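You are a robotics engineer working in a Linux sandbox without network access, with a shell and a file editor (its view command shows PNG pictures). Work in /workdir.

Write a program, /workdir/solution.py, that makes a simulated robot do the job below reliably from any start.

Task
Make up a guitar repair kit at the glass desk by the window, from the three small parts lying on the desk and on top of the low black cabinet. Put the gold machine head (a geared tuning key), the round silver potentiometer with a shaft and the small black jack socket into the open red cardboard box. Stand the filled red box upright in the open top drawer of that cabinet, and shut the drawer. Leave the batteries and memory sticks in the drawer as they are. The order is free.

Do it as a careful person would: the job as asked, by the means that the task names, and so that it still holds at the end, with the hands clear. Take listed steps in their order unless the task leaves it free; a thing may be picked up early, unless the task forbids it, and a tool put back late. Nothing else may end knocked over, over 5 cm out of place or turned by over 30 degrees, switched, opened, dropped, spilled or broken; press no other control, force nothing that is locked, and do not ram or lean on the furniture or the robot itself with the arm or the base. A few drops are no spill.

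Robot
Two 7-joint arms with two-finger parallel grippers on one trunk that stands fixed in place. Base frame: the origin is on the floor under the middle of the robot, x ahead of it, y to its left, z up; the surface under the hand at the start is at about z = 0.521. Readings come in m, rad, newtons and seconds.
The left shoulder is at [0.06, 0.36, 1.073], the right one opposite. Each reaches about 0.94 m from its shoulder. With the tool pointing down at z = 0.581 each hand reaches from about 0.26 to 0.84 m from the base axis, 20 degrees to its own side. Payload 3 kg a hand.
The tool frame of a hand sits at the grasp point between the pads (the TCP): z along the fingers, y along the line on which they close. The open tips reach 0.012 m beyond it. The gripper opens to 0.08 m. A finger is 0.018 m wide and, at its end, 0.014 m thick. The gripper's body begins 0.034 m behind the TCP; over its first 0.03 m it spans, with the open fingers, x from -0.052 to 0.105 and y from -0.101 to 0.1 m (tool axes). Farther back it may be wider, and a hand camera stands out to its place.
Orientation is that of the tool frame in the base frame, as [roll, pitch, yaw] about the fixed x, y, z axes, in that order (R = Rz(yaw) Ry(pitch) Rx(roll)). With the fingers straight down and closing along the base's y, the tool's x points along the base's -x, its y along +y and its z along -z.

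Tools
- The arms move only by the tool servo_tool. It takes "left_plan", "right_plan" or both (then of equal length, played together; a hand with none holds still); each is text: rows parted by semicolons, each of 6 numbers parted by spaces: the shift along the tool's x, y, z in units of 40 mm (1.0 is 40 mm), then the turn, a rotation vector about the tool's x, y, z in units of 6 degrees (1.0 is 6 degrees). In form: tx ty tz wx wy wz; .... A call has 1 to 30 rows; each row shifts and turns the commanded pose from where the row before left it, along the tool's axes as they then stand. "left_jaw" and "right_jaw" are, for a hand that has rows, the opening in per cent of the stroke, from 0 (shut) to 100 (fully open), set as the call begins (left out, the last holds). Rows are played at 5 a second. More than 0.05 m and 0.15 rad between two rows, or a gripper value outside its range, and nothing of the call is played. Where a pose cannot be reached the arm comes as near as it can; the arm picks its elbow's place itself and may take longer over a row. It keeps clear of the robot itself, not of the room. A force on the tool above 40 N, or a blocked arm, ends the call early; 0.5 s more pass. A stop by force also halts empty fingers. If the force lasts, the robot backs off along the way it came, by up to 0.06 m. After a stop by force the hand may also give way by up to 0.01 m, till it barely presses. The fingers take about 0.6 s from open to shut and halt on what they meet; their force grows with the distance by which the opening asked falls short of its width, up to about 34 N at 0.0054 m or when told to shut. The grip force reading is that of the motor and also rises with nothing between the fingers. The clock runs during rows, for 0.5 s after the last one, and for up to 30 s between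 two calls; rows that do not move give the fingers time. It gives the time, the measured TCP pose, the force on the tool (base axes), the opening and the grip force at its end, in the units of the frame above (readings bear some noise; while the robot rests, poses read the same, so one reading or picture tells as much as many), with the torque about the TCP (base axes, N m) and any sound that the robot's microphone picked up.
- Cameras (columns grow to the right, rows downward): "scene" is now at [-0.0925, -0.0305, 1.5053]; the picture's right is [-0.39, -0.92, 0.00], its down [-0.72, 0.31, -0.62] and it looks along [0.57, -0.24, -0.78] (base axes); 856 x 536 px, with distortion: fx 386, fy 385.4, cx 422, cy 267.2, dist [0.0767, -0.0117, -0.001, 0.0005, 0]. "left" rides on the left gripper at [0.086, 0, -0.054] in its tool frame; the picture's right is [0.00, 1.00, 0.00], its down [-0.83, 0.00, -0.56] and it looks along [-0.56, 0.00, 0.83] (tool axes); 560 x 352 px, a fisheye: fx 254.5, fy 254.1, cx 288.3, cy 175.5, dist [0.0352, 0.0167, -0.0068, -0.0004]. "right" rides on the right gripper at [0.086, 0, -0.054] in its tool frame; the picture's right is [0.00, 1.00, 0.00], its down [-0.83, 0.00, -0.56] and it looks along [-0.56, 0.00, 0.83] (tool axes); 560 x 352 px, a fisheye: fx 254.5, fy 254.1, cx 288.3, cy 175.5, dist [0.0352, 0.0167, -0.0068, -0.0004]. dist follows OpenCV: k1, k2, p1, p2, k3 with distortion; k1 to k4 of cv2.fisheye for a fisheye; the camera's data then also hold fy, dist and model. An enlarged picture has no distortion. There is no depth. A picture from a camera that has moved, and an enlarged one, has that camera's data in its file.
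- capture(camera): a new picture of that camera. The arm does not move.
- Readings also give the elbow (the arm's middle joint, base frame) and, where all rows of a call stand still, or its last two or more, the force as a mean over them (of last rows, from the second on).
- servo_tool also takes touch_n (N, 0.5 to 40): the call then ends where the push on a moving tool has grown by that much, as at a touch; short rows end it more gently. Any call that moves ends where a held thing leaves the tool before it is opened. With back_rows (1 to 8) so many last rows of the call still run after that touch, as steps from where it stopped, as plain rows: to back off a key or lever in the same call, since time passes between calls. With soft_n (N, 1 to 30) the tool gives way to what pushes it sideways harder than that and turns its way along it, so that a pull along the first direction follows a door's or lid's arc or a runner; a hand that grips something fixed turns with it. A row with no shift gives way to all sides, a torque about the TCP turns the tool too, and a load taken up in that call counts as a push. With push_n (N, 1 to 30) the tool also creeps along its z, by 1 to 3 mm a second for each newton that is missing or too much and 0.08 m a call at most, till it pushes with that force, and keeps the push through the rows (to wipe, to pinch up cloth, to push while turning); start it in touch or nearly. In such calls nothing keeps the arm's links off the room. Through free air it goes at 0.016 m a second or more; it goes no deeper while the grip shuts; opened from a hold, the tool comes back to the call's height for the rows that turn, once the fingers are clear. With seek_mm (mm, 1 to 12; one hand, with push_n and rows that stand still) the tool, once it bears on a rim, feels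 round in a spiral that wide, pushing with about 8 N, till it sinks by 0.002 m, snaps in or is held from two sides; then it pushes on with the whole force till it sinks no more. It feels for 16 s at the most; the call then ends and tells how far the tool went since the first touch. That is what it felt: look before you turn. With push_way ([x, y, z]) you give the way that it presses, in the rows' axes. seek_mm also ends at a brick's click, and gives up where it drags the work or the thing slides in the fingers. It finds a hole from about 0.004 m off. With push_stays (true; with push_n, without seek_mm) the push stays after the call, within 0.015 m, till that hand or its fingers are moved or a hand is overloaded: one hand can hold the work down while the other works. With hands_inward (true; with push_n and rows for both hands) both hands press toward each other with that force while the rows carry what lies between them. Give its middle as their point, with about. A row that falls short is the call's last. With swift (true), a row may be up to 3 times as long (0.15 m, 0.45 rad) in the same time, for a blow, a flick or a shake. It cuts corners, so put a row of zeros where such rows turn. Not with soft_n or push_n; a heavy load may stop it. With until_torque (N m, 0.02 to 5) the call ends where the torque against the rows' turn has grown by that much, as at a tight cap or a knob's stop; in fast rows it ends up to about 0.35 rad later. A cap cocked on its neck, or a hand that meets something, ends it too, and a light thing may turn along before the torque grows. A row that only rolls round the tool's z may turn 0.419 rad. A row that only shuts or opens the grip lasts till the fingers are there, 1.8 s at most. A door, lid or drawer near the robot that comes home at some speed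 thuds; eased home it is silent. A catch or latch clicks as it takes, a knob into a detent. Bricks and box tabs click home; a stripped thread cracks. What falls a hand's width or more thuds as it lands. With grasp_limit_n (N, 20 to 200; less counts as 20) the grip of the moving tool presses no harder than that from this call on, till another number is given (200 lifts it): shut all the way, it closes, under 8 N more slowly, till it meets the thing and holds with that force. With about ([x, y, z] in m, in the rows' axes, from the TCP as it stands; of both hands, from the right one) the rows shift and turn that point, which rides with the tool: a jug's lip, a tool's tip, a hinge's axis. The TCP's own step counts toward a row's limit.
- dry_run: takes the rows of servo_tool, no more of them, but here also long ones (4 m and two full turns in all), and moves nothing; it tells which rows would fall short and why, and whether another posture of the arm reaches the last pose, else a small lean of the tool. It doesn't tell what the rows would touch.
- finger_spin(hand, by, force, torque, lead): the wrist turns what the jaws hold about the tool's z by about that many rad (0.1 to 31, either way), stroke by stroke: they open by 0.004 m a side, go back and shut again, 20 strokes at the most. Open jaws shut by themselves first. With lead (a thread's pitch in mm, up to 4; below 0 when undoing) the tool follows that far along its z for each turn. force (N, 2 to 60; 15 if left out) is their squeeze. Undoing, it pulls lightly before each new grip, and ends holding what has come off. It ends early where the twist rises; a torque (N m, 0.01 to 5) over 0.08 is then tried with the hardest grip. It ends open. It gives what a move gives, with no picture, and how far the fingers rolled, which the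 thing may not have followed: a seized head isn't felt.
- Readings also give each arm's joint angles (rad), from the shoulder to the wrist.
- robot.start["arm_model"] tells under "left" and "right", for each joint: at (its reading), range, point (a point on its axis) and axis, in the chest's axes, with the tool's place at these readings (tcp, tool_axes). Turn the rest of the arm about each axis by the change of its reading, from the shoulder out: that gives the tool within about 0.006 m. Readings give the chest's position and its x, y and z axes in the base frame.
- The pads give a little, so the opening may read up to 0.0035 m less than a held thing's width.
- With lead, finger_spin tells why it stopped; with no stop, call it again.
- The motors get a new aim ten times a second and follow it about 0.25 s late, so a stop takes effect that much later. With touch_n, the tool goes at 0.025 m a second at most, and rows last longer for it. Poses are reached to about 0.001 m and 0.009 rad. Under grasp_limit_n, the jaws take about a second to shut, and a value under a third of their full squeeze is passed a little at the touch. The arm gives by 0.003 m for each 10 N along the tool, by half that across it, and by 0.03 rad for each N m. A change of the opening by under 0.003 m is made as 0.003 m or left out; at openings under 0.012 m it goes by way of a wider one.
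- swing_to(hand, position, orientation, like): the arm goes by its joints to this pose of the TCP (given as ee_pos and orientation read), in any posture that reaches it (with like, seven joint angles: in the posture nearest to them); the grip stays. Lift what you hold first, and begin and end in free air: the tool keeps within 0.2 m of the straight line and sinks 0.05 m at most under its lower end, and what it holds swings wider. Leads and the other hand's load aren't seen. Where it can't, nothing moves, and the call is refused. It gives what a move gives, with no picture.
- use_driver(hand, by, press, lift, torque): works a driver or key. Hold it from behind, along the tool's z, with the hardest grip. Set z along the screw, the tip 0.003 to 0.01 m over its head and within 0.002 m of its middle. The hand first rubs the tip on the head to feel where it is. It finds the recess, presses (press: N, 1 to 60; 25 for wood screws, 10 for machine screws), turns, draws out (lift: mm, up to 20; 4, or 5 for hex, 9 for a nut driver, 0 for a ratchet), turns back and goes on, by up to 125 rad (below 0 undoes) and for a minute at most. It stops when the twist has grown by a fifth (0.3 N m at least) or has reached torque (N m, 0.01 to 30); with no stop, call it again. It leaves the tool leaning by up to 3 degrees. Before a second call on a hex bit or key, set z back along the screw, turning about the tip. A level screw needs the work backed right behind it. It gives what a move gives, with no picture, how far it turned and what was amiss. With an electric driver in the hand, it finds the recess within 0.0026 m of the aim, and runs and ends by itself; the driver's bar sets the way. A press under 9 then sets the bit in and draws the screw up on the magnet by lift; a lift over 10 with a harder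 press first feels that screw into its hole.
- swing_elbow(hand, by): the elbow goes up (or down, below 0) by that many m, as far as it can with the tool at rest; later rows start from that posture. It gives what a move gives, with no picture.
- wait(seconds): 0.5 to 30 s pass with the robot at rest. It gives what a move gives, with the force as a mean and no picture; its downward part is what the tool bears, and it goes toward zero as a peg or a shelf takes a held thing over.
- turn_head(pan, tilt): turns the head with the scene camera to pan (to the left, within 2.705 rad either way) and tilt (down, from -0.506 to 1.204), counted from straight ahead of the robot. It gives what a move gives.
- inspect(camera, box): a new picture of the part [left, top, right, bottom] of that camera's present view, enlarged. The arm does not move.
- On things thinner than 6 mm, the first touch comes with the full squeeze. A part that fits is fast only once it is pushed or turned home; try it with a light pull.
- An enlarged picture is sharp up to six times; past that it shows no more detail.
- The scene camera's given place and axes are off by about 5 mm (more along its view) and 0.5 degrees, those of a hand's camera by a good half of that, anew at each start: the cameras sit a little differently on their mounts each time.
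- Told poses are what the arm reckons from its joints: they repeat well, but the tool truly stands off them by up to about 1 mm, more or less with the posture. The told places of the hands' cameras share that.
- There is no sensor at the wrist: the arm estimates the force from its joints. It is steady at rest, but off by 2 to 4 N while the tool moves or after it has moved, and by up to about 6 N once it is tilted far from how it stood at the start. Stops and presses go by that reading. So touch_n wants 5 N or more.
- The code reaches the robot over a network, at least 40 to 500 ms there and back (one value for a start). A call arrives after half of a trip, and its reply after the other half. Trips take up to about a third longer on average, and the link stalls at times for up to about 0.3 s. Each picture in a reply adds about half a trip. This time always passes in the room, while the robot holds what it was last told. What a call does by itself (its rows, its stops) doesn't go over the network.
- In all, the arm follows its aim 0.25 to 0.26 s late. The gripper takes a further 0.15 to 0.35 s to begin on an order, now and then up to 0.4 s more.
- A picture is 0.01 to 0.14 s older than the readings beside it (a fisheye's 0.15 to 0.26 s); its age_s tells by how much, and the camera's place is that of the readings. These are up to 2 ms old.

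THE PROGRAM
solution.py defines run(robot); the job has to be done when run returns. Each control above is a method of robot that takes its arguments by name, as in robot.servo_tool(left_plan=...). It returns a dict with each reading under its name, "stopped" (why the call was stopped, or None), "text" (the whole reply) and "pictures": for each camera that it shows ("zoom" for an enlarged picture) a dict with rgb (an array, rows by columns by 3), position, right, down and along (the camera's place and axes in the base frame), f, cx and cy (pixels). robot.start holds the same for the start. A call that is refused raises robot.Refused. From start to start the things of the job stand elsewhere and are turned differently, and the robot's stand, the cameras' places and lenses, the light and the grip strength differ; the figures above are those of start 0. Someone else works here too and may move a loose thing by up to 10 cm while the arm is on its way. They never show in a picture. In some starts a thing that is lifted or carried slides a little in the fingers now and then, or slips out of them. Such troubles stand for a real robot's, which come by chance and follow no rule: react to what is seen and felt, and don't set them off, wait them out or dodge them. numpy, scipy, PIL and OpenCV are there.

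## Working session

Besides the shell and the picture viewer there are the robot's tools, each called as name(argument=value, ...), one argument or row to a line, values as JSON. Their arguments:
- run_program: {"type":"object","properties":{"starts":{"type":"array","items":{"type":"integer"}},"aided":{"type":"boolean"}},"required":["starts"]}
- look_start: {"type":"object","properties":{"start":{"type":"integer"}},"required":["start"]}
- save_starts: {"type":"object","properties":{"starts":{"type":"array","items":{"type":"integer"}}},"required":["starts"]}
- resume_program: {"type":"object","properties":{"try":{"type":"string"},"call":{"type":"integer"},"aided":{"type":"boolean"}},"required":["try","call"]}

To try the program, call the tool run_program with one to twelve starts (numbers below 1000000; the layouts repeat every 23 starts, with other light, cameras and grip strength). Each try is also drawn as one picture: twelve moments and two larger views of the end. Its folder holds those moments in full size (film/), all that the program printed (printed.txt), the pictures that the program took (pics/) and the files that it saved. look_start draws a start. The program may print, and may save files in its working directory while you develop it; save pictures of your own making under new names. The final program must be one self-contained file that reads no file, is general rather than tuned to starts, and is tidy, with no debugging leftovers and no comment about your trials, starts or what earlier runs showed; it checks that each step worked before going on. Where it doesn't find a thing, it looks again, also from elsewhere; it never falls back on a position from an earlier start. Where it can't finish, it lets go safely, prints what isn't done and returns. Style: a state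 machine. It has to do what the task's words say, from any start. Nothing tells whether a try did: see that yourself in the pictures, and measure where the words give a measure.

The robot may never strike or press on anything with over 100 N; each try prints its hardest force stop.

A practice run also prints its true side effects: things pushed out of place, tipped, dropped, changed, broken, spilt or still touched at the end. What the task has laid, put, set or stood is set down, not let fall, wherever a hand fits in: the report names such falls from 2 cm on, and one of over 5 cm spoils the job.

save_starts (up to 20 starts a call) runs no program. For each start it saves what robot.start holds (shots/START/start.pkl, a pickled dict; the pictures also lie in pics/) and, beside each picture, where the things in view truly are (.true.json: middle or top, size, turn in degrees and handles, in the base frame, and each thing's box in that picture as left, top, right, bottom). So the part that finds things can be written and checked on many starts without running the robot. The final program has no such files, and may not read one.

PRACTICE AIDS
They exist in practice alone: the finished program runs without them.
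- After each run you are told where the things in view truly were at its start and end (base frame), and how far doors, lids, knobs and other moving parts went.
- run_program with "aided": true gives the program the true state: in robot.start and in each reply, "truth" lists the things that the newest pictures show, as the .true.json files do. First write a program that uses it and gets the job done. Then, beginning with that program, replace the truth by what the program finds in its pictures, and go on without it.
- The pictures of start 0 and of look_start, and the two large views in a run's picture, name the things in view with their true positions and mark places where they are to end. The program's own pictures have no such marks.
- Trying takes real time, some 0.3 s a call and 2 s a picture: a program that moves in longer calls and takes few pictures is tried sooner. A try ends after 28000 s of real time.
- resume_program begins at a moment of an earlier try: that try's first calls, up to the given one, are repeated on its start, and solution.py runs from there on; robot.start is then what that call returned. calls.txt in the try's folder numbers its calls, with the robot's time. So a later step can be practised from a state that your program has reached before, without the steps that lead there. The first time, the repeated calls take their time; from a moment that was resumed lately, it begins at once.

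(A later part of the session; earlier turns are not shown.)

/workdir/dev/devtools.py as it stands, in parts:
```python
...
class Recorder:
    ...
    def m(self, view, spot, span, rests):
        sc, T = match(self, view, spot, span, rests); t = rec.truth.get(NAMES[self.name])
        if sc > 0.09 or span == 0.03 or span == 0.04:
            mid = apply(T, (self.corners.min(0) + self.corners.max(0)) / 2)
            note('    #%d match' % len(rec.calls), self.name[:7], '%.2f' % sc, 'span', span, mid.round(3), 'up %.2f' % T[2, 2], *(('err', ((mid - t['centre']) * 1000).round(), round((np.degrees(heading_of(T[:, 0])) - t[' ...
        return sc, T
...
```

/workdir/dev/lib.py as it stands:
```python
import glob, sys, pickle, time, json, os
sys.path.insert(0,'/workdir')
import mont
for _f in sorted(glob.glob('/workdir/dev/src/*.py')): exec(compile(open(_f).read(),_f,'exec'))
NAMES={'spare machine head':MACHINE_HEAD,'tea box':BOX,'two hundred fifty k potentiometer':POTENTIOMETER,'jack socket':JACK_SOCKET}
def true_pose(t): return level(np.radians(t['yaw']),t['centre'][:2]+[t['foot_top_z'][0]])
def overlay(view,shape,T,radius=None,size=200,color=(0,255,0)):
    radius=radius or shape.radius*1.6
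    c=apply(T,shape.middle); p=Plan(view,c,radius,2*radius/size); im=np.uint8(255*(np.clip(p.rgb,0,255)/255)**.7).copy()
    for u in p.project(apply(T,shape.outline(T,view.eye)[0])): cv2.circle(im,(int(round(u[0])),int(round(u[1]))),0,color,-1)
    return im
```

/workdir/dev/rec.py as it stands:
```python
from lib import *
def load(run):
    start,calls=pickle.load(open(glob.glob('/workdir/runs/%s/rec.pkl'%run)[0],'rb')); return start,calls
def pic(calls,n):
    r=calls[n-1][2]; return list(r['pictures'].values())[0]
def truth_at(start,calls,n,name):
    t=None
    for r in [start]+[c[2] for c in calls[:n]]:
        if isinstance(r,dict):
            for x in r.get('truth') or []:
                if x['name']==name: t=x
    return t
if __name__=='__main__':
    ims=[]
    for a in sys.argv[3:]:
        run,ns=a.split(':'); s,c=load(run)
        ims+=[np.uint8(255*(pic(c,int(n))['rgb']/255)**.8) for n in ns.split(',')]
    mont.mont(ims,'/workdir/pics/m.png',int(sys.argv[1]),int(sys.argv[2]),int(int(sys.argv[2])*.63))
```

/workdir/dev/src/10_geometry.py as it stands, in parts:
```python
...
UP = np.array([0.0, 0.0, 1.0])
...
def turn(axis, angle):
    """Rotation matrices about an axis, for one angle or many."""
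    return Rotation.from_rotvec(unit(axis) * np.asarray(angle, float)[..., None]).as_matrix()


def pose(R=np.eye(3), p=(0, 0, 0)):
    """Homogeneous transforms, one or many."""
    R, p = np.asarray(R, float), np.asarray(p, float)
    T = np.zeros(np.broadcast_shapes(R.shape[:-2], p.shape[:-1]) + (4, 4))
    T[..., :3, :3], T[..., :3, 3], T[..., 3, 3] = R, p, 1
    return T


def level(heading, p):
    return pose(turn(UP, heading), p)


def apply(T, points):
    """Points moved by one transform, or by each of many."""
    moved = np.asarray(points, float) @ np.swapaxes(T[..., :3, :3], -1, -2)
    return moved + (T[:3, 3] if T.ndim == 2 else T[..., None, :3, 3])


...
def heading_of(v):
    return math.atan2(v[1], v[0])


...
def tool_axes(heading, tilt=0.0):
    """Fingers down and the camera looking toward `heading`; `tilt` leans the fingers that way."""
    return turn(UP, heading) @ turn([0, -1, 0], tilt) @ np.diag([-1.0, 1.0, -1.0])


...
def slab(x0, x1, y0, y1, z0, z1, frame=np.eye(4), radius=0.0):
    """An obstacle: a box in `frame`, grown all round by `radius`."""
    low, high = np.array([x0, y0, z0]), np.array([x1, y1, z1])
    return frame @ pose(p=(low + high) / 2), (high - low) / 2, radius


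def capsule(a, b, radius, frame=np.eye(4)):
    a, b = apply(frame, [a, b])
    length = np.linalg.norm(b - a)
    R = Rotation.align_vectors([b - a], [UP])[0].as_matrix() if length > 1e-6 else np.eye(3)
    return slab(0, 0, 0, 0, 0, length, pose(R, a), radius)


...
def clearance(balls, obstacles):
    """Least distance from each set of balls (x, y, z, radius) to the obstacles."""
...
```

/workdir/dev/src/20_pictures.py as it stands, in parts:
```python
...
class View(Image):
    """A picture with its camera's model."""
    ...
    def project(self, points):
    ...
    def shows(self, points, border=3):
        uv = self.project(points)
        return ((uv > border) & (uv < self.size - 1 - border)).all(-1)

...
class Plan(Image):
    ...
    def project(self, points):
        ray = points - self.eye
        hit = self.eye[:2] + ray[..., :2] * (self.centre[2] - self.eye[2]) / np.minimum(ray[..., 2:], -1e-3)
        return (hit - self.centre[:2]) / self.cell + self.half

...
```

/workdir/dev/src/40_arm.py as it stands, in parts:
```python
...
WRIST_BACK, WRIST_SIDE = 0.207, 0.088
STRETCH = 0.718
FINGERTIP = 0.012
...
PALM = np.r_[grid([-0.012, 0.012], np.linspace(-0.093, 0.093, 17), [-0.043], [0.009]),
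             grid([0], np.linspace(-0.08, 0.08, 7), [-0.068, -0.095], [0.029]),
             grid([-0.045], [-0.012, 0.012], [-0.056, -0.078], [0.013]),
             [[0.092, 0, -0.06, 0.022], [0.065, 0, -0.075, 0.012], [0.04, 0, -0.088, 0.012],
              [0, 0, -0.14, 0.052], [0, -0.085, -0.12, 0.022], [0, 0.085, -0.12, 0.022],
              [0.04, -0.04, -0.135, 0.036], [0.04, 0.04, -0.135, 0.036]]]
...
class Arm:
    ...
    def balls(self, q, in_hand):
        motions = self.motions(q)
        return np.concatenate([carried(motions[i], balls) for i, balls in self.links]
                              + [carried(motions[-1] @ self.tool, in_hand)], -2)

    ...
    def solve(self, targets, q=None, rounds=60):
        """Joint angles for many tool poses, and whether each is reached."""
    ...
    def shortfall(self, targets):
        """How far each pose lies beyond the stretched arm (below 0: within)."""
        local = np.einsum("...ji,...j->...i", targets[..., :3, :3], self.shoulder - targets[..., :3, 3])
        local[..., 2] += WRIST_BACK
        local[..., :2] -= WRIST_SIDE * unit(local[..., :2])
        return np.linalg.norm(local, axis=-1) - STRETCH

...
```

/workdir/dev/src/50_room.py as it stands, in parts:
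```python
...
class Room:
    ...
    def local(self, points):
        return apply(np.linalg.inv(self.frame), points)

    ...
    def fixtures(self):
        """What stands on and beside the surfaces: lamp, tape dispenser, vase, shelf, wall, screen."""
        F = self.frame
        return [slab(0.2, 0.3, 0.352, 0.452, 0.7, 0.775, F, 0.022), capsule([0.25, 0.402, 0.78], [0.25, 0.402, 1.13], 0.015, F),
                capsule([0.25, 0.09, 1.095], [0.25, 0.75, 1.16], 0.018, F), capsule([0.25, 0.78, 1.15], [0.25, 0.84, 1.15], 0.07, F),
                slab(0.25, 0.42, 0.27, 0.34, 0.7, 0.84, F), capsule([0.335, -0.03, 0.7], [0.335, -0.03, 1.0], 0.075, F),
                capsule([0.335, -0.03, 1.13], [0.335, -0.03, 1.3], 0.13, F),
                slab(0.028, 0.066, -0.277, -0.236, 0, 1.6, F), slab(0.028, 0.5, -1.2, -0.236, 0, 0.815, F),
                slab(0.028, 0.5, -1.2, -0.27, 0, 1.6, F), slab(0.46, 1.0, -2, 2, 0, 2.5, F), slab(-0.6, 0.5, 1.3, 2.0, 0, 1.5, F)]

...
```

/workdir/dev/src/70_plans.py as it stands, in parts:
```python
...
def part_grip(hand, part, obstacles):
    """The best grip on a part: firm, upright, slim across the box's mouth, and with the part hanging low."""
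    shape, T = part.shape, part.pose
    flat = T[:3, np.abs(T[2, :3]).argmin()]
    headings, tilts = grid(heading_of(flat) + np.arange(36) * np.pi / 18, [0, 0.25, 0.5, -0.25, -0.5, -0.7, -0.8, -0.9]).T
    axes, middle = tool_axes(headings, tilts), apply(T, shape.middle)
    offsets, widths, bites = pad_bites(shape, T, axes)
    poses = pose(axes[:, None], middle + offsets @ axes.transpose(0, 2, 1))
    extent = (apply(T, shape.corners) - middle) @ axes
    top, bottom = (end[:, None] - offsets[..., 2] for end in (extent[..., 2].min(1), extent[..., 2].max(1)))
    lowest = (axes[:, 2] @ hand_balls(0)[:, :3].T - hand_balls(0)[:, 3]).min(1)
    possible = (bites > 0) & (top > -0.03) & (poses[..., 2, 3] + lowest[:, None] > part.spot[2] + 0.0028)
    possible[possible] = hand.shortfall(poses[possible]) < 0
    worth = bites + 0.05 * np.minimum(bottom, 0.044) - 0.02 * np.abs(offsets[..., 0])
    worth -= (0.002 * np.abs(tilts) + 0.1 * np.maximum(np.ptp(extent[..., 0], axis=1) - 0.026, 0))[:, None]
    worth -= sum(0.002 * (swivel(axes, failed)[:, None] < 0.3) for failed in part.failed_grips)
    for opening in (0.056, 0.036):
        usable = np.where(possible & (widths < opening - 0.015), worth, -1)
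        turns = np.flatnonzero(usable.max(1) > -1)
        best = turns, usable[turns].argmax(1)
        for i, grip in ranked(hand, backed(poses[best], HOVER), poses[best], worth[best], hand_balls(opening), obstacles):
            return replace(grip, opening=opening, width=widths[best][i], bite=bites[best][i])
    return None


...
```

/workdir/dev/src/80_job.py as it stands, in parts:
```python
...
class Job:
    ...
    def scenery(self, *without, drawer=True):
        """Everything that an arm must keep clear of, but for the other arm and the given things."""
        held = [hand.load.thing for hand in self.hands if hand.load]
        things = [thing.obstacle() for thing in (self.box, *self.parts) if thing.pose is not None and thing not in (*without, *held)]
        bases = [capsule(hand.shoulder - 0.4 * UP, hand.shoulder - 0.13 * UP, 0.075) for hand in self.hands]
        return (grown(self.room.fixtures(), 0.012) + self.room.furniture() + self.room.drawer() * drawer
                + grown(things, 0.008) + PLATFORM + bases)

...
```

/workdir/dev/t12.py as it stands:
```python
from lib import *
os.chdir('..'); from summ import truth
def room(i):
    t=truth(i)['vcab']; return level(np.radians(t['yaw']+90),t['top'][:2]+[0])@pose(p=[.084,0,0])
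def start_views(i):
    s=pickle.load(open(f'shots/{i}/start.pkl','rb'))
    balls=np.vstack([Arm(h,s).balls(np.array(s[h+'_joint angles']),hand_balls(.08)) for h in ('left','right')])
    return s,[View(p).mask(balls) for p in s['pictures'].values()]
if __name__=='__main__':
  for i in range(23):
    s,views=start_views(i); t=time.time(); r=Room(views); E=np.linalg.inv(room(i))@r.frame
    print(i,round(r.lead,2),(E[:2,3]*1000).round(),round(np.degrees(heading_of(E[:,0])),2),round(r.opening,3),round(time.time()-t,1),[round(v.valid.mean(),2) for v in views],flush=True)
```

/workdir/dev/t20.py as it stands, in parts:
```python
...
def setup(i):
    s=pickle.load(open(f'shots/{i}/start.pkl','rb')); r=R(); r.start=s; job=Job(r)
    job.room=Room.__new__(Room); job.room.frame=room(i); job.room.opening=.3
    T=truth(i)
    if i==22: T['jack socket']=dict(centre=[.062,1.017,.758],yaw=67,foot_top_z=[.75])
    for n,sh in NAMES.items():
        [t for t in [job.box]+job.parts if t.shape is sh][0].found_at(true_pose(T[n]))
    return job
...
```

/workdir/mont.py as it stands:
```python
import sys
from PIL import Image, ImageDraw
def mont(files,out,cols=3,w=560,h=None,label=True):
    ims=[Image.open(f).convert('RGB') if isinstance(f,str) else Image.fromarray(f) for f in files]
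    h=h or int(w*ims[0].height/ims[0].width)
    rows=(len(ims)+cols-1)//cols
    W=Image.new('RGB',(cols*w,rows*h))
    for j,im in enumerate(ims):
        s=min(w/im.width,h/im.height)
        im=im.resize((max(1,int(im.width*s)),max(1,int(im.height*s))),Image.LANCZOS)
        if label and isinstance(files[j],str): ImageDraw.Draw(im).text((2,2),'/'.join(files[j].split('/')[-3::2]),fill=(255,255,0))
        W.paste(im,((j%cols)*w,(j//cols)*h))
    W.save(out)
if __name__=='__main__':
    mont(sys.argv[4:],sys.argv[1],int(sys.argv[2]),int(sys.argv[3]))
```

View /workdir/pics/m.png

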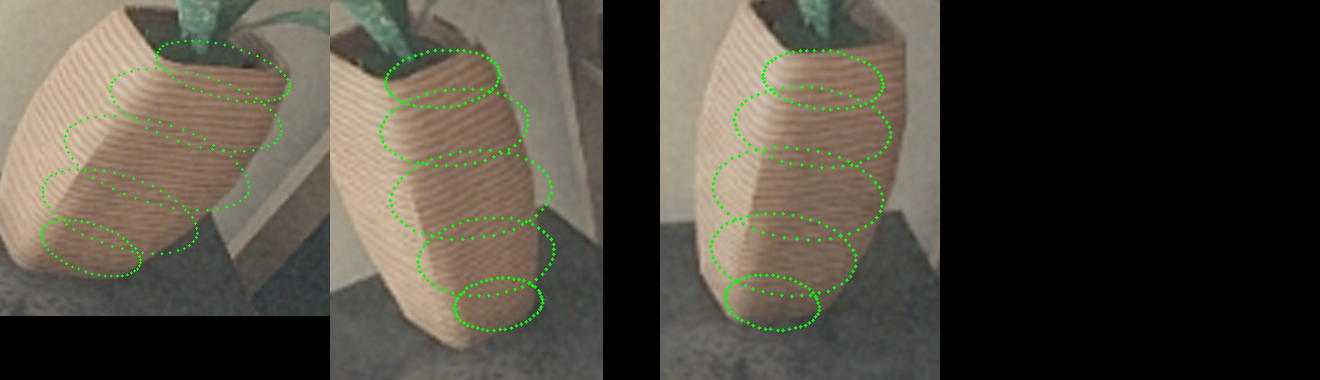

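```bash
cd /workdir/dev; cat > t23.py <<'E'
from rec import *
cx,cy=float(sys.argv[1]),float(sys.argv[2]); prof=eval(sys.argv[3]); ims=[]; seen=[]
def views():
    for run in ('009_start0','009_start18'):
        s,c=load(run)
        for name,kw,r in c:
            if name in('capture','inspect'): yield s,list(r['pictures'].values())[0]
    for i in range(23):
        s=pickle.load(open('/workdir/shots/%d/start.pkl'%i,'rb')); s['truth']=json.load(open(glob.glob('/workdir/shots/%d/pics/*scene.true.json'%i)[0]))
        s['truth']=s['truth'] if isinstance(s['truth'],list) else s['truth'].get('things')
        for p in s['pictures'].values(): yield s,p
for s,p in views():
    t=[x for x in s['truth'] if x['name']=='vcab']
    if not t: continue
    t=t[0]; h=np.radians(t['yaw']+90); F=level(h,np.r_[t.get('top',t.get('centre'))[:2],0]+0.084*turn(UP,h)[:,0])
    v=View(p); P=apply(F,[[cx,cy,.69],[cx,cy,.8]]); e=apply(np.linalg.inv(F),v.eye)
    if v.shows(P,12).all() and ((P-v.eye)@v.axes[2]>0).all() and all(np.linalg.norm(e-x)>(.1 if e[2]<1.3 else .45) for x in seen):
        seen.append(e); k=4
        im=cv2.resize(np.uint8(255*(v.rgb/255)**.6),None,fx=k,fy=k,interpolation=cv2.INTER_CUBIC); a=np.arange(64)*np.pi/32; al=[]
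        sq=np.c_[np.cos(a),np.sin(a)]; sq/=np.abs(sq).max(1,keepdims=True)
        for z,rad in prof:
            uv=(v.project(apply(F,np.c_[[cx,cy]+rad*sq,0*a+z]))+.5)*k; al.append(uv)
            for u in uv: cv2.circle(im,(int(u[0]),int(u[1])),1,(0,255,0),-1)
        al=np.vstack(al); lo=np.maximum(al.min(0)-40,0).astype(int); hi=(al.max(0)+40).astype(int)
        ims.append(im[lo[1]:hi[1],lo[0]:hi[0]].copy()); print(e.round(2))
mont.mont(ims[:8],'/workdir/pics/m.png',4,330,330)
E
python t23.py 0.335 -0.025 "[(.69,.038),(.76,.053),(.84,.06),(.93,.05)]"
```

```text
[-0.75  0.51  1.52]
[-0.02  0.52  0.94]
[-0.29  0.08  1.19]
[-0.34  0.55  1.12]
[-0.25  0.1   1.1 ]
[-0.13  0.53  1.14]
[-0.16  0.02  1.14]
[-0.24  0.59  1.15]
[-0.23 -0.03  1.19]
[-0.07  0.63  1.15]
[-0.42  0.44  1.19]
[-0.4   0.04  1.2 ]
```

View /workdir/pics/m.png

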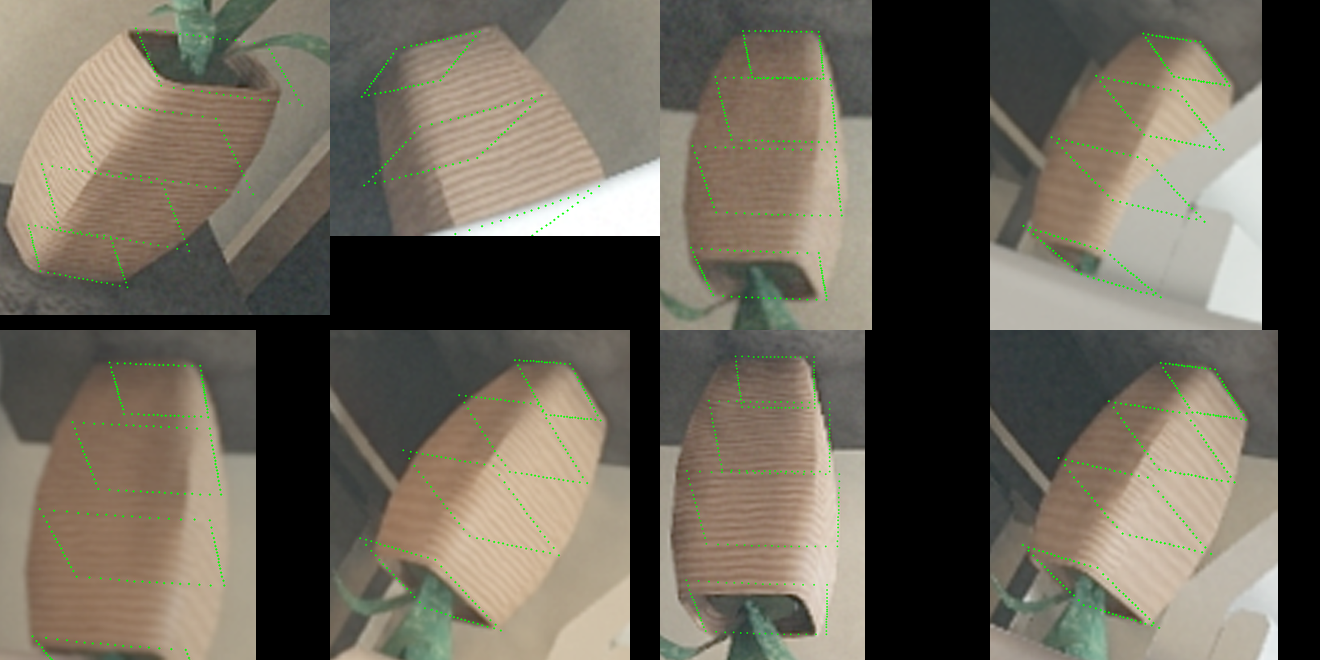

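```bash
cd /workdir/dev; python - <<'E'
import re
def sub(f,a,b):
    s=open('src/'+f).read(); assert s.count(a)==1,(f,a,s.count(a)); open('src/'+f,'w').write(s.replace(a,b))
sub('50_room.py',"""                slab(0.25, 0.42, 0.27, 0.34, 0.7, 0.84, F), capsule([0.335, -0.03, 0.7], [0.335, -0.03, 1.0], 0.075, F),
                capsule([0.335, -0.03, 1.13], [0.335, -0.03, 1.3], 0.13, F),
""","""                slab(0.25, 0.42, 0.27, 0.34, 0.7, 0.84, F), slab(0.31, 0.365, -0.052, 0.002, 0.69, 0.8, F, 0.02),
                slab(0.298, 0.376, -0.064, 0.014, 0.77, 0.93, F, 0.02), capsule([0.335, -0.03, 1.07], [0.335, -0.03, 1.3], 0.13, F),
""")
sub('70_plans.py',"[0, 0.25, 0.5, -0.25, -0.5, -0.7, -0.8, -0.9]","[0, 0.25, 0.5, 0.65, -0.25, -0.5, -0.7, -0.8, -0.9, -1.0, -1.1]")
sub('40_arm.py',"STRETCH = 0.718","STRETCH = 0.7187")
E
cat t20.py; cat t21.py; export OMP_NUM_THREADS=1 OPENBLAS_NUM_THREADS=1; (python t20.py 0 > o0.txt 2>&1 &  python t20.py 1 > o1.txt 2>&1; wait); cat o0.txt o1.txt | cut -c1-330
```

```text
from t12 import *
class R: Refused=RuntimeError
def setup(i):
    s=pickle.load(open(f'shots/{i}/start.pkl','rb')); r=R(); r.start=s; job=Job(r)
    job.room=Room.__new__(Room); job.room.frame=room(i); job.room.opening=.3
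    T=truth(i)
    if i==22: T['jack socket']=dict(centre=[.062,1.017,.758],yaw=67,foot_top_z=[.75])
    for n,sh in NAMES.items():
        [t for t in [job.box]+job.parts if t.shape is sh][0].found_at(true_pose(T[n]))
    return job
if __name__=='__main__':
  for i in range(int(sys.argv[1]),23,2):
    job=setup(i); t=time.time(); st=job.choose(); out=f'{i} {st.__name__} {len(job.goals) if job.goals is not None else ""} {time.time()-t:.1f}s'
    for p in job.parts:
        h=job.nearest_hands(p.spot)[0]; t=time.time(); g=part_grip(h,p,job.scenery(p))
        out+=f' | {h.name[0]} '+(f'tilt {np.arccos(-g.pose[2,2]):.2f} bite {g.bite*1e3:.1f} w {g.width*1e3:.0f} z {(g.pose[2,3]-p.spot[2])*1e3:.0f} o{g.opening*1e3:.0f}' if g else 'NONE')+f' {time.time()-t:.1f}s'
    out+=' | box '+str([len(box_grips(h,job.box.pose,job.scenery(job.box))) for h in job.hands])+' push '+str([drawer_push(h,job.room,job.scenery(job.box,drawer=False)) is not None for h in job.hands])
    print(out,flush=True)
from t20 import *
for i,k in ((5,2),(15,2),(16,2),(12,2),(11,0),(8,0),(0,0),(19,1)):
    job=setup(i); p=job.parts[k]; h=job.nearest_hands(p.spot)[0]
    g=part_grip(h,p,[])
    if not g: print(i,'none even without'); continue
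    q=h.solve(g.pose[None],g.posture)[0][0]
    obs=job.scenery(p); out=[]
    for name,qq in (('hover',g.posture),('grip',q)):
        B=h.balls(qq,hand_balls(g.opening))
        for j,o in enumerate(obs):
            c=clearance(B[:,None],[o])
            if c.min()<.004: out.append((name,j,round(c.min(),3),int(c.argmin()),job.room.local(B[c.argmin(),:3]).round(3).tolist()))
    print(i,job.room.local(p.spot).round(3),f'tilt {np.arccos(min(1,-g.pose[2,2])):.2f} hd {np.degrees(heading_of(g.pose[:,2])):.0f} bite {g.bite*1e3:.1f} w {g.width*1e3:.0f} short {h.shortfall(g.pose):.3f}',out)
print(len(h.links[0][1]),len(h.links[1][1]),len(FINGER))
0 pick_part  0.3s | l tilt 0.00 bite 5.6 w 34 z 16 o56 0.8s | l tilt 0.00 bite 5.6 w 5 z 32 o56 1.3s | r tilt 0.00 bite 7.0 w 5 z 36 o56 1.1s | box [116, 123] push [False, True]
2 stage_box 2 0.2s | l tilt 0.00 bite 7.0 w 17 z 16 o56 0.7s | l tilt 0.25 bite 4.2 w 5 z 33 o56 1.1s | r tilt 0.25 bite 7.0 w 5 z 36 o56 0.9s | box [54, 0] push [False, True]
4 pick_part  0.2s | l tilt 0.00 bite 7.0 w 17 z 16 o56 0.7s | l tilt 0.00 bite 5.6 w 5 z 32 o56 1.3s | r tilt 0.00 bite 7.0 w 5 z 36 o56 1.2s | box [140, 123] push [False, True]
6 stage_box 80 0.5s | l tilt 0.00 bite 7.0 w 17 z 16 o56 0.5s | l tilt 0.00 bite 5.6 w 5 z 32 o56 1.5s | r tilt 0.25 bite 7.0 w 5 z 36 o56 1.0s | box [74, 140] push [False, True]
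/workdir/dev/t20.py:16: RuntimeWarning: invalid value encountered in arccos
  out+=f' | {h.name[0]} '+(f'tilt {np.arccos(-g.pose[2,2]):.2f} bite {g.bite*1e3:.1f} w {g.width*1e3:.0f} z {(g.pose[2,3]-p.spot[2])*1e3:.0f} o{g.opening*1e3:.0f}' if g else 'NONE')+f' {time.time()-t:.1f}s'
8 stage_box 20 0.3s | l tilt 0.90 bite 4.2 w 32 z 17 o56 0.5s | l tilt nan bite 5.6 w 5 z 32 o56 1.2s | r tilt 0.50 bite 7.0 w 5 z 34 o56 0.9s | box [48, 32] push [False, True]
10 pick_part  0.3s | l tilt 0.00 bite 7.0 w 17 z 16 o56 1.0s | l tilt 0.00 bite 5.6 w 5 z 32 o56 1.3s | r tilt 0.25 bite 7.0 w 5 z 34 o56 1.0s | box [136, 100] push [False, True]
12 pick_part  0.4s | l tilt 0.70 bite 7.0 w 17 z 17 o56 0.5s | l tilt 0.00 bite 5.6 w 5 z 32 o56 1.3s | r tilt 0.65 bite 7.0 w 5 z 34 o56 1.1s | box [140, 140] push [False, True]
14 stage_box 80 0.4s | l tilt 0.70 bite 5.6 w 32 z 18 o56 0.4s | l tilt 0.00 bite 5.6 w 5 z 32 o56 1.3s | r tilt 0.00 bite 7.0 w 5 z 36 o56 1.0s | box [40, 68] push [False, True]
16 pick_part  0.3s | l tilt 0.00 bite 7.0 w 17 z 16 o56 0.8s | l tilt 0.00 bite 5.6 w 5 z 32 o56 1.3s | l NONE 1.1s | box [133, 32] push [False, False]
18 pick_part  0.3s | l tilt 0.00 bite 7.0 w 17 z 16 o56 0.7s | l tilt 0.00 bite 5.6 w 5 z 32 o56 1.4s | r tilt 0.00 bite 7.0 w 5 z 36 o56 1.2s | box [140, 135] push [False, True]
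20 stage_box 80 0.7s | l tilt 0.00 bite 7.0 w 17 z 16 o56 0.7s | l tilt 0.00 bite 5.6 w 5 z 32 o56 1.3s | r tilt 0.25 bite 7.0 w 5 z 33 o56 0.9s | box [74, 138] push [False, True]
22 pick_part  0.2s | l tilt 0.00 bite 7.0 w 17 z 16 o56 0.6s | l tilt 0.00 bite 5.6 w 5 z 32 o56 1.1s | l tilt 0.50 bite 7.0 w 5 z 34 o56 1.0s | box [127, 0] push [True, False]
/workdir/dev/t20.py:16: RuntimeWarning: invalid value encountered in arccos
  out+=f' | {h.name[0]} '+(f'tilt {np.arccos(-g.pose[2,2]):.2f} bite {g.bite*1e3:.1f} w {g.width*1e3:.0f} z {(g.pose[2,3]-p.spot[2])*1e3:.0f} o{g.opening*1e3:.0f}' if g else 'NONE')+f' {time.time()-t:.1f}s'
1 stage_box 80 0.4s | l tilt nan bite 5.6 w 34 z 16 o56 0.8s | l tilt 0.00 bite 5.6 w 5 z 32 o56 1.2s | r tilt 0.00 bite 7.0 w 5 z 36 o56 1.1s | box [114, 0] push [False, True]
3 stage_box 80 0.7s | l tilt 0.25 bite 7.0 w 17 z 17 o56 0.6s | l tilt 0.00 bite 5.6 w 5 z 32 o56 1.4s | r tilt 0.00 bite 7.0 w 5 z 36 o56 1.1s | box [74, 137] push [False, True]
5 pick_part  0.3s | l tilt 0.25 bite 7.0 w 17 z 17 o56 0.6s | l tilt 0.00 bite 5.6 w 5 z 32 o56 1.3s | r NONE 1.0s | box [140, 140] push [False, True]
7 stage_box 20 0.4s | l tilt 0.00 bite 7.0 w 17 z 16 o56 0.7s | l tilt 0.00 bite 5.6 w 5 z 32 o56 1.2s | r tilt 0.50 bite 7.0 w 5 z 34 o56 0.9s | box [135, 110] push [False, True]
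9 stage_box 80 0.4s | l tilt 0.25 bite 7.0 w 17 z 17 o56 0.7s | l tilt 0.00 bite 5.6 w 5 z 32 o56 1.6s | r tilt 0.50 bite 7.0 w 5 z 32 o56 0.9s | box [131, 23] push [False, True]
11 stage_box 20 0.3s | l tilt 0.80 bite 0.5 w 28 z 25 o56 0.7s | l tilt 0.00 bite 5.6 w 5 z 32 o56 2.3s | r tilt 0.65 bite 6.9 w 5 z 34 o56 0.8s | box [98, 2] push [False, True]
13 pick_part  0.6s | l tilt 0.00 bite 7.0 w 17 z 16 o56 0.8s | l tilt 0.00 bite 5.6 w 5 z 32 o56 1.3s | r tilt 0.00 bite 7.0 w 5 z 36 o56 1.2s | box [129, 123] push [False, True]
15 stage_box 80 0.6s | l tilt 0.00 bite 7.0 w 17 z 16 o56 1.2s | l tilt 0.00 bite 5.6 w 5 z 32 o56 1.9s | r tilt 0.50 bite 7.0 w 5 z 35 o56 0.9s | box [74, 23] push [False, True]
17 pick_part  0.5s | l tilt 0.25 bite 7.0 w 17 z 17 o56 1.3s | l tilt 0.25 bite 4.2 w 5 z 33 o56 1.1s | r tilt 0.25 bite 7.0 w 5 z 36 o56 0.8s | box [140, 136] push [False, True]
19 stage_box 80 0.3s | l tilt 0.50 bite 7.0 w 17 z 17 o56 0.7s | l tilt 0.80 bite 1.2 w 5 z 32 o56 0.8s | r tilt 0.25 bite 7.0 w 5 z 36 o56 1.3s | box [66, 0] push [False, True]
21 stage_box 12 0.4s | l tilt 0.50 bite 7.0 w 17 z 17 o56 0.5s | l tilt 0.00 bite 5.6 w 5 z 32 o56 1.0s | r tilt 0.00 bite 7.0 w 5 z 36 o56 1.2s | box [2, 135] push [False, True]
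```

```bash
cd /workdir/dev; export OMP_NUM_THREADS=1 OPENBLAS_NUM_THREADS=1; cat > t24.py <<'E'
from t20 import *
for i,k in ((5,2),(16,2),(19,1),(8,0),(14,0)):
    job=setup(i); p=job.parts[k]; print(i,'room',job.room.local(p.spot).round(3),'yaw in room',round(np.degrees(heading_of(p.pose[:,0])-heading_of(job.room.frame[:,0]))),'base',p.spot.round(3),[ (h.name,job.room.local(h.shoulder).round(2),round(np.linalg.norm(p.spot+.035*UP-h.shoulder),3)) for h in job.hands])
job=setup(16); room=job.room; print(room.frame.round(3))
h=job.hands[0]; obs=job.scenery(job.box,drawer=False)
for aside in (.15,.11,.0,-.1):
  for hd in (0,np.pi,-.5,-1.0,np.pi-.5,np.pi-1):
    out=[]
    for op,t in ((.335,0),(.335,.3),(0,.5),(0,.65),(0,.8)):
        T=room.frame@pose(tool_axes(hd,t*np.sign(np.cos(hd))),[-op-.012,aside,.648]); q,ok=h.solve(T[None]); out.append('%.3f %d %.3f'%(h.shortfall(T),ok[0],clearance(h.balls(q,PALM),obs)[0]))
    print(aside,round(hd,1),' | '.join(out))
E
python t24.py; cd /workdir; python mont.py pics/m.png 2 700 shots/5/pics/000_scene.png shots/16/pics/000_scene.png shots/5/pics/000_right.png shots/16/pics/000_right.png
```

```text
5 room [ 0.228 -0.163  0.69 ] yaw in room 130 base [ 0.891 -0.651  0.69 ] [('left', array([-0.6 ,  0.85,  1.07]), np.float64(1.354)), ('right', array([-0.6 ,  0.13,  1.07]), np.float64(0.946))]
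16 room [ 0.156 -0.07   0.69 ] yaw in room -210 base [0.939 0.22  0.69 ] [('left', array([-0.37,  0.65,  1.07]), np.float64(0.956)), ('right', array([-0.88,  0.14,  1.07]), np.float64(1.109))]
19 room [0.156 0.592 0.75 ] yaw in room 87 base [0.969 0.354 0.75 ] [('left', array([-0.75,  0.6 ,  1.07]), np.float64(0.954)), ('right', array([-0.75, -0.12,  1.07]), np.float64(1.191))]
8 room [0.187 0.671 0.75 ] yaw in room -156 base [0.95  0.283 0.75 ] [('left', array([-0.7 ,  0.75,  1.07]), np.float64(0.938)), ('right', array([-0.7 ,  0.03,  1.07]), np.float64(1.135))]
14 room [0.22  0.702 0.75 ] yaw in room 23 base [0.933 0.264 0.75 ] [('left', array([-0.65,  0.8 ,  1.07]), np.float64(0.925)), ('right', array([-0.65,  0.08,  1.07]), np.float64(1.112))]
[[ 0.707 -0.707  0.     0.778]
 [ 0.707  0.707  0.     0.159]
 [ 0.     0.     1.     0.   ]
 [ 0.     0.     0.     1.   ]]
0.15 0 -0.252 1 0.114 | -0.248 1 0.082 | -0.178 1 -0.035 | -0.180 1 -0.035 | -0.180 1 -0.035
0.15 3.1 -0.252 1 0.114 | -0.248 1 0.082 | -0.178 1 -0.035 | -0.180 1 -0.035 | -0.180 1 -0.035
0.15 -0.5 -0.252 1 0.114 | -0.267 1 0.055 | -0.195 1 -0.047 | -0.198 1 -0.053 | -0.198 1 -0.058
0.15 -1.0 -0.252 1 0.114 | -0.279 1 0.047 | -0.197 1 -0.040 | -0.197 0 -0.048 | -0.189 0 -0.049
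0.15 2.6 -0.252 1 0.114 | -0.267 1 0.055 | -0.195 1 -0.047 | -0.198 1 -0.053 | -0.198 1 -0.058
0.15 2.1 -0.252 1 0.114 | -0.279 1 0.047 | -0.197 1 -0.037 | -0.197 0 -0.040 | -0.189 0 -0.039
0.11 0 -0.217 1 0.112 | -0.213 1 0.105 | -0.147 1 0.005 | -0.149 1 -0.003 | -0.149 1 -0.005
0.11 3.1 -0.217 1 0.112 | -0.213 1 0.105 | -0.147 1 0.005 | -0.149 1 -0.003 | -0.149 1 -0.005
0.11 -0.5 -0.217 1 0.112 | -0.233 1 0.081 | -0.166 1 -0.012 | -0.169 1 -0.036 | -0.170 1 -0.028
0.11 -1.0 -0.217 1 0.112 | -0.245 1 0.072 | -0.169 1 -0.028 | -0.170 0 -0.049 | -0.163 0 -0.051
0.11 2.6 -0.217 1 0.112 | -0.233 1 0.081 | -0.166 1 -0.012 | -0.169 1 -0.036 | -0.170 1 -0.028
0.11 2.1 -0.217 1 0.112 | -0.245 1 0.072 | -0.169 1 -0.023 | -0.170 0 -0.049 | -0.163 0 -0.051
0.0 0 -0.116 1 0.100 | -0.112 1 0.098 | -0.057 1 0.013 | -0.059 1 0.018 | -0.058 1 0.023
0.0 3.1 -0.116 1 0.100 | -0.112 1 0.098 | -0.057 1 0.013 | -0.059 1 0.019 | -0.058 1 0.025
0.0 -0.5 -0.116 1 0.100 | -0.134 1 0.099 | -0.080 1 -0.014 | -0.085 1 -0.013 | -0.088 1 -0.012
0.0 -1.0 -0.116 1 0.100 | -0.149 1 0.100 | -0.087 1 -0.019 | -0.090 1 -0.024 | -0.087 1 -0.030
0.0 2.6 -0.116 1 0.100 | -0.134 1 0.099 | -0.080 1 -0.014 | -0.085 1 -0.013 | -0.088 1 -0.012
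0.0 2.1 -0.116 1 0.100 | -0.149 1 0.100 | -0.087 1 -0.019 | -0.090 1 -0.024 | -0.087 1 -0.030
-0.1 0 -0.022 1 0.075 | -0.019 1 0.072 | 0.030 0 0.017 | 0.028 0 0.022 | 0.029 0 0.027
-0.1 3.1 -0.022 1 0.075 | -0.019 1 0.072 | 0.030 0 0.017 | 0.028 0 0.022 | 0.029 0 0.027
-0.1 -0.5 -0.022 1 0.075 | -0.042 1 0.080 | 0.004 0 -0.013 | -0.003 1 -0.013 | -0.007 1 -0.012
-0.1 -1.0 -0.022 1 0.075 | -0.057 1 0.083 | -0.006 1 -0.019 | -0.011 1 -0.024 | -0.011 1 -0.030
-0.1 2.6 -0.022 1 0.075 | -0.042 1 0.080 | 0.004 0 -0.013 | -0.003 1 -0.013 | -0.007 1 -0.012
-0.1 2.1 -0.022 1 0.075 | -0.057 1 0.083 | -0.006 1 -0.019 | -0.011 1 -0.024 | -0.011 1 -0.030
```

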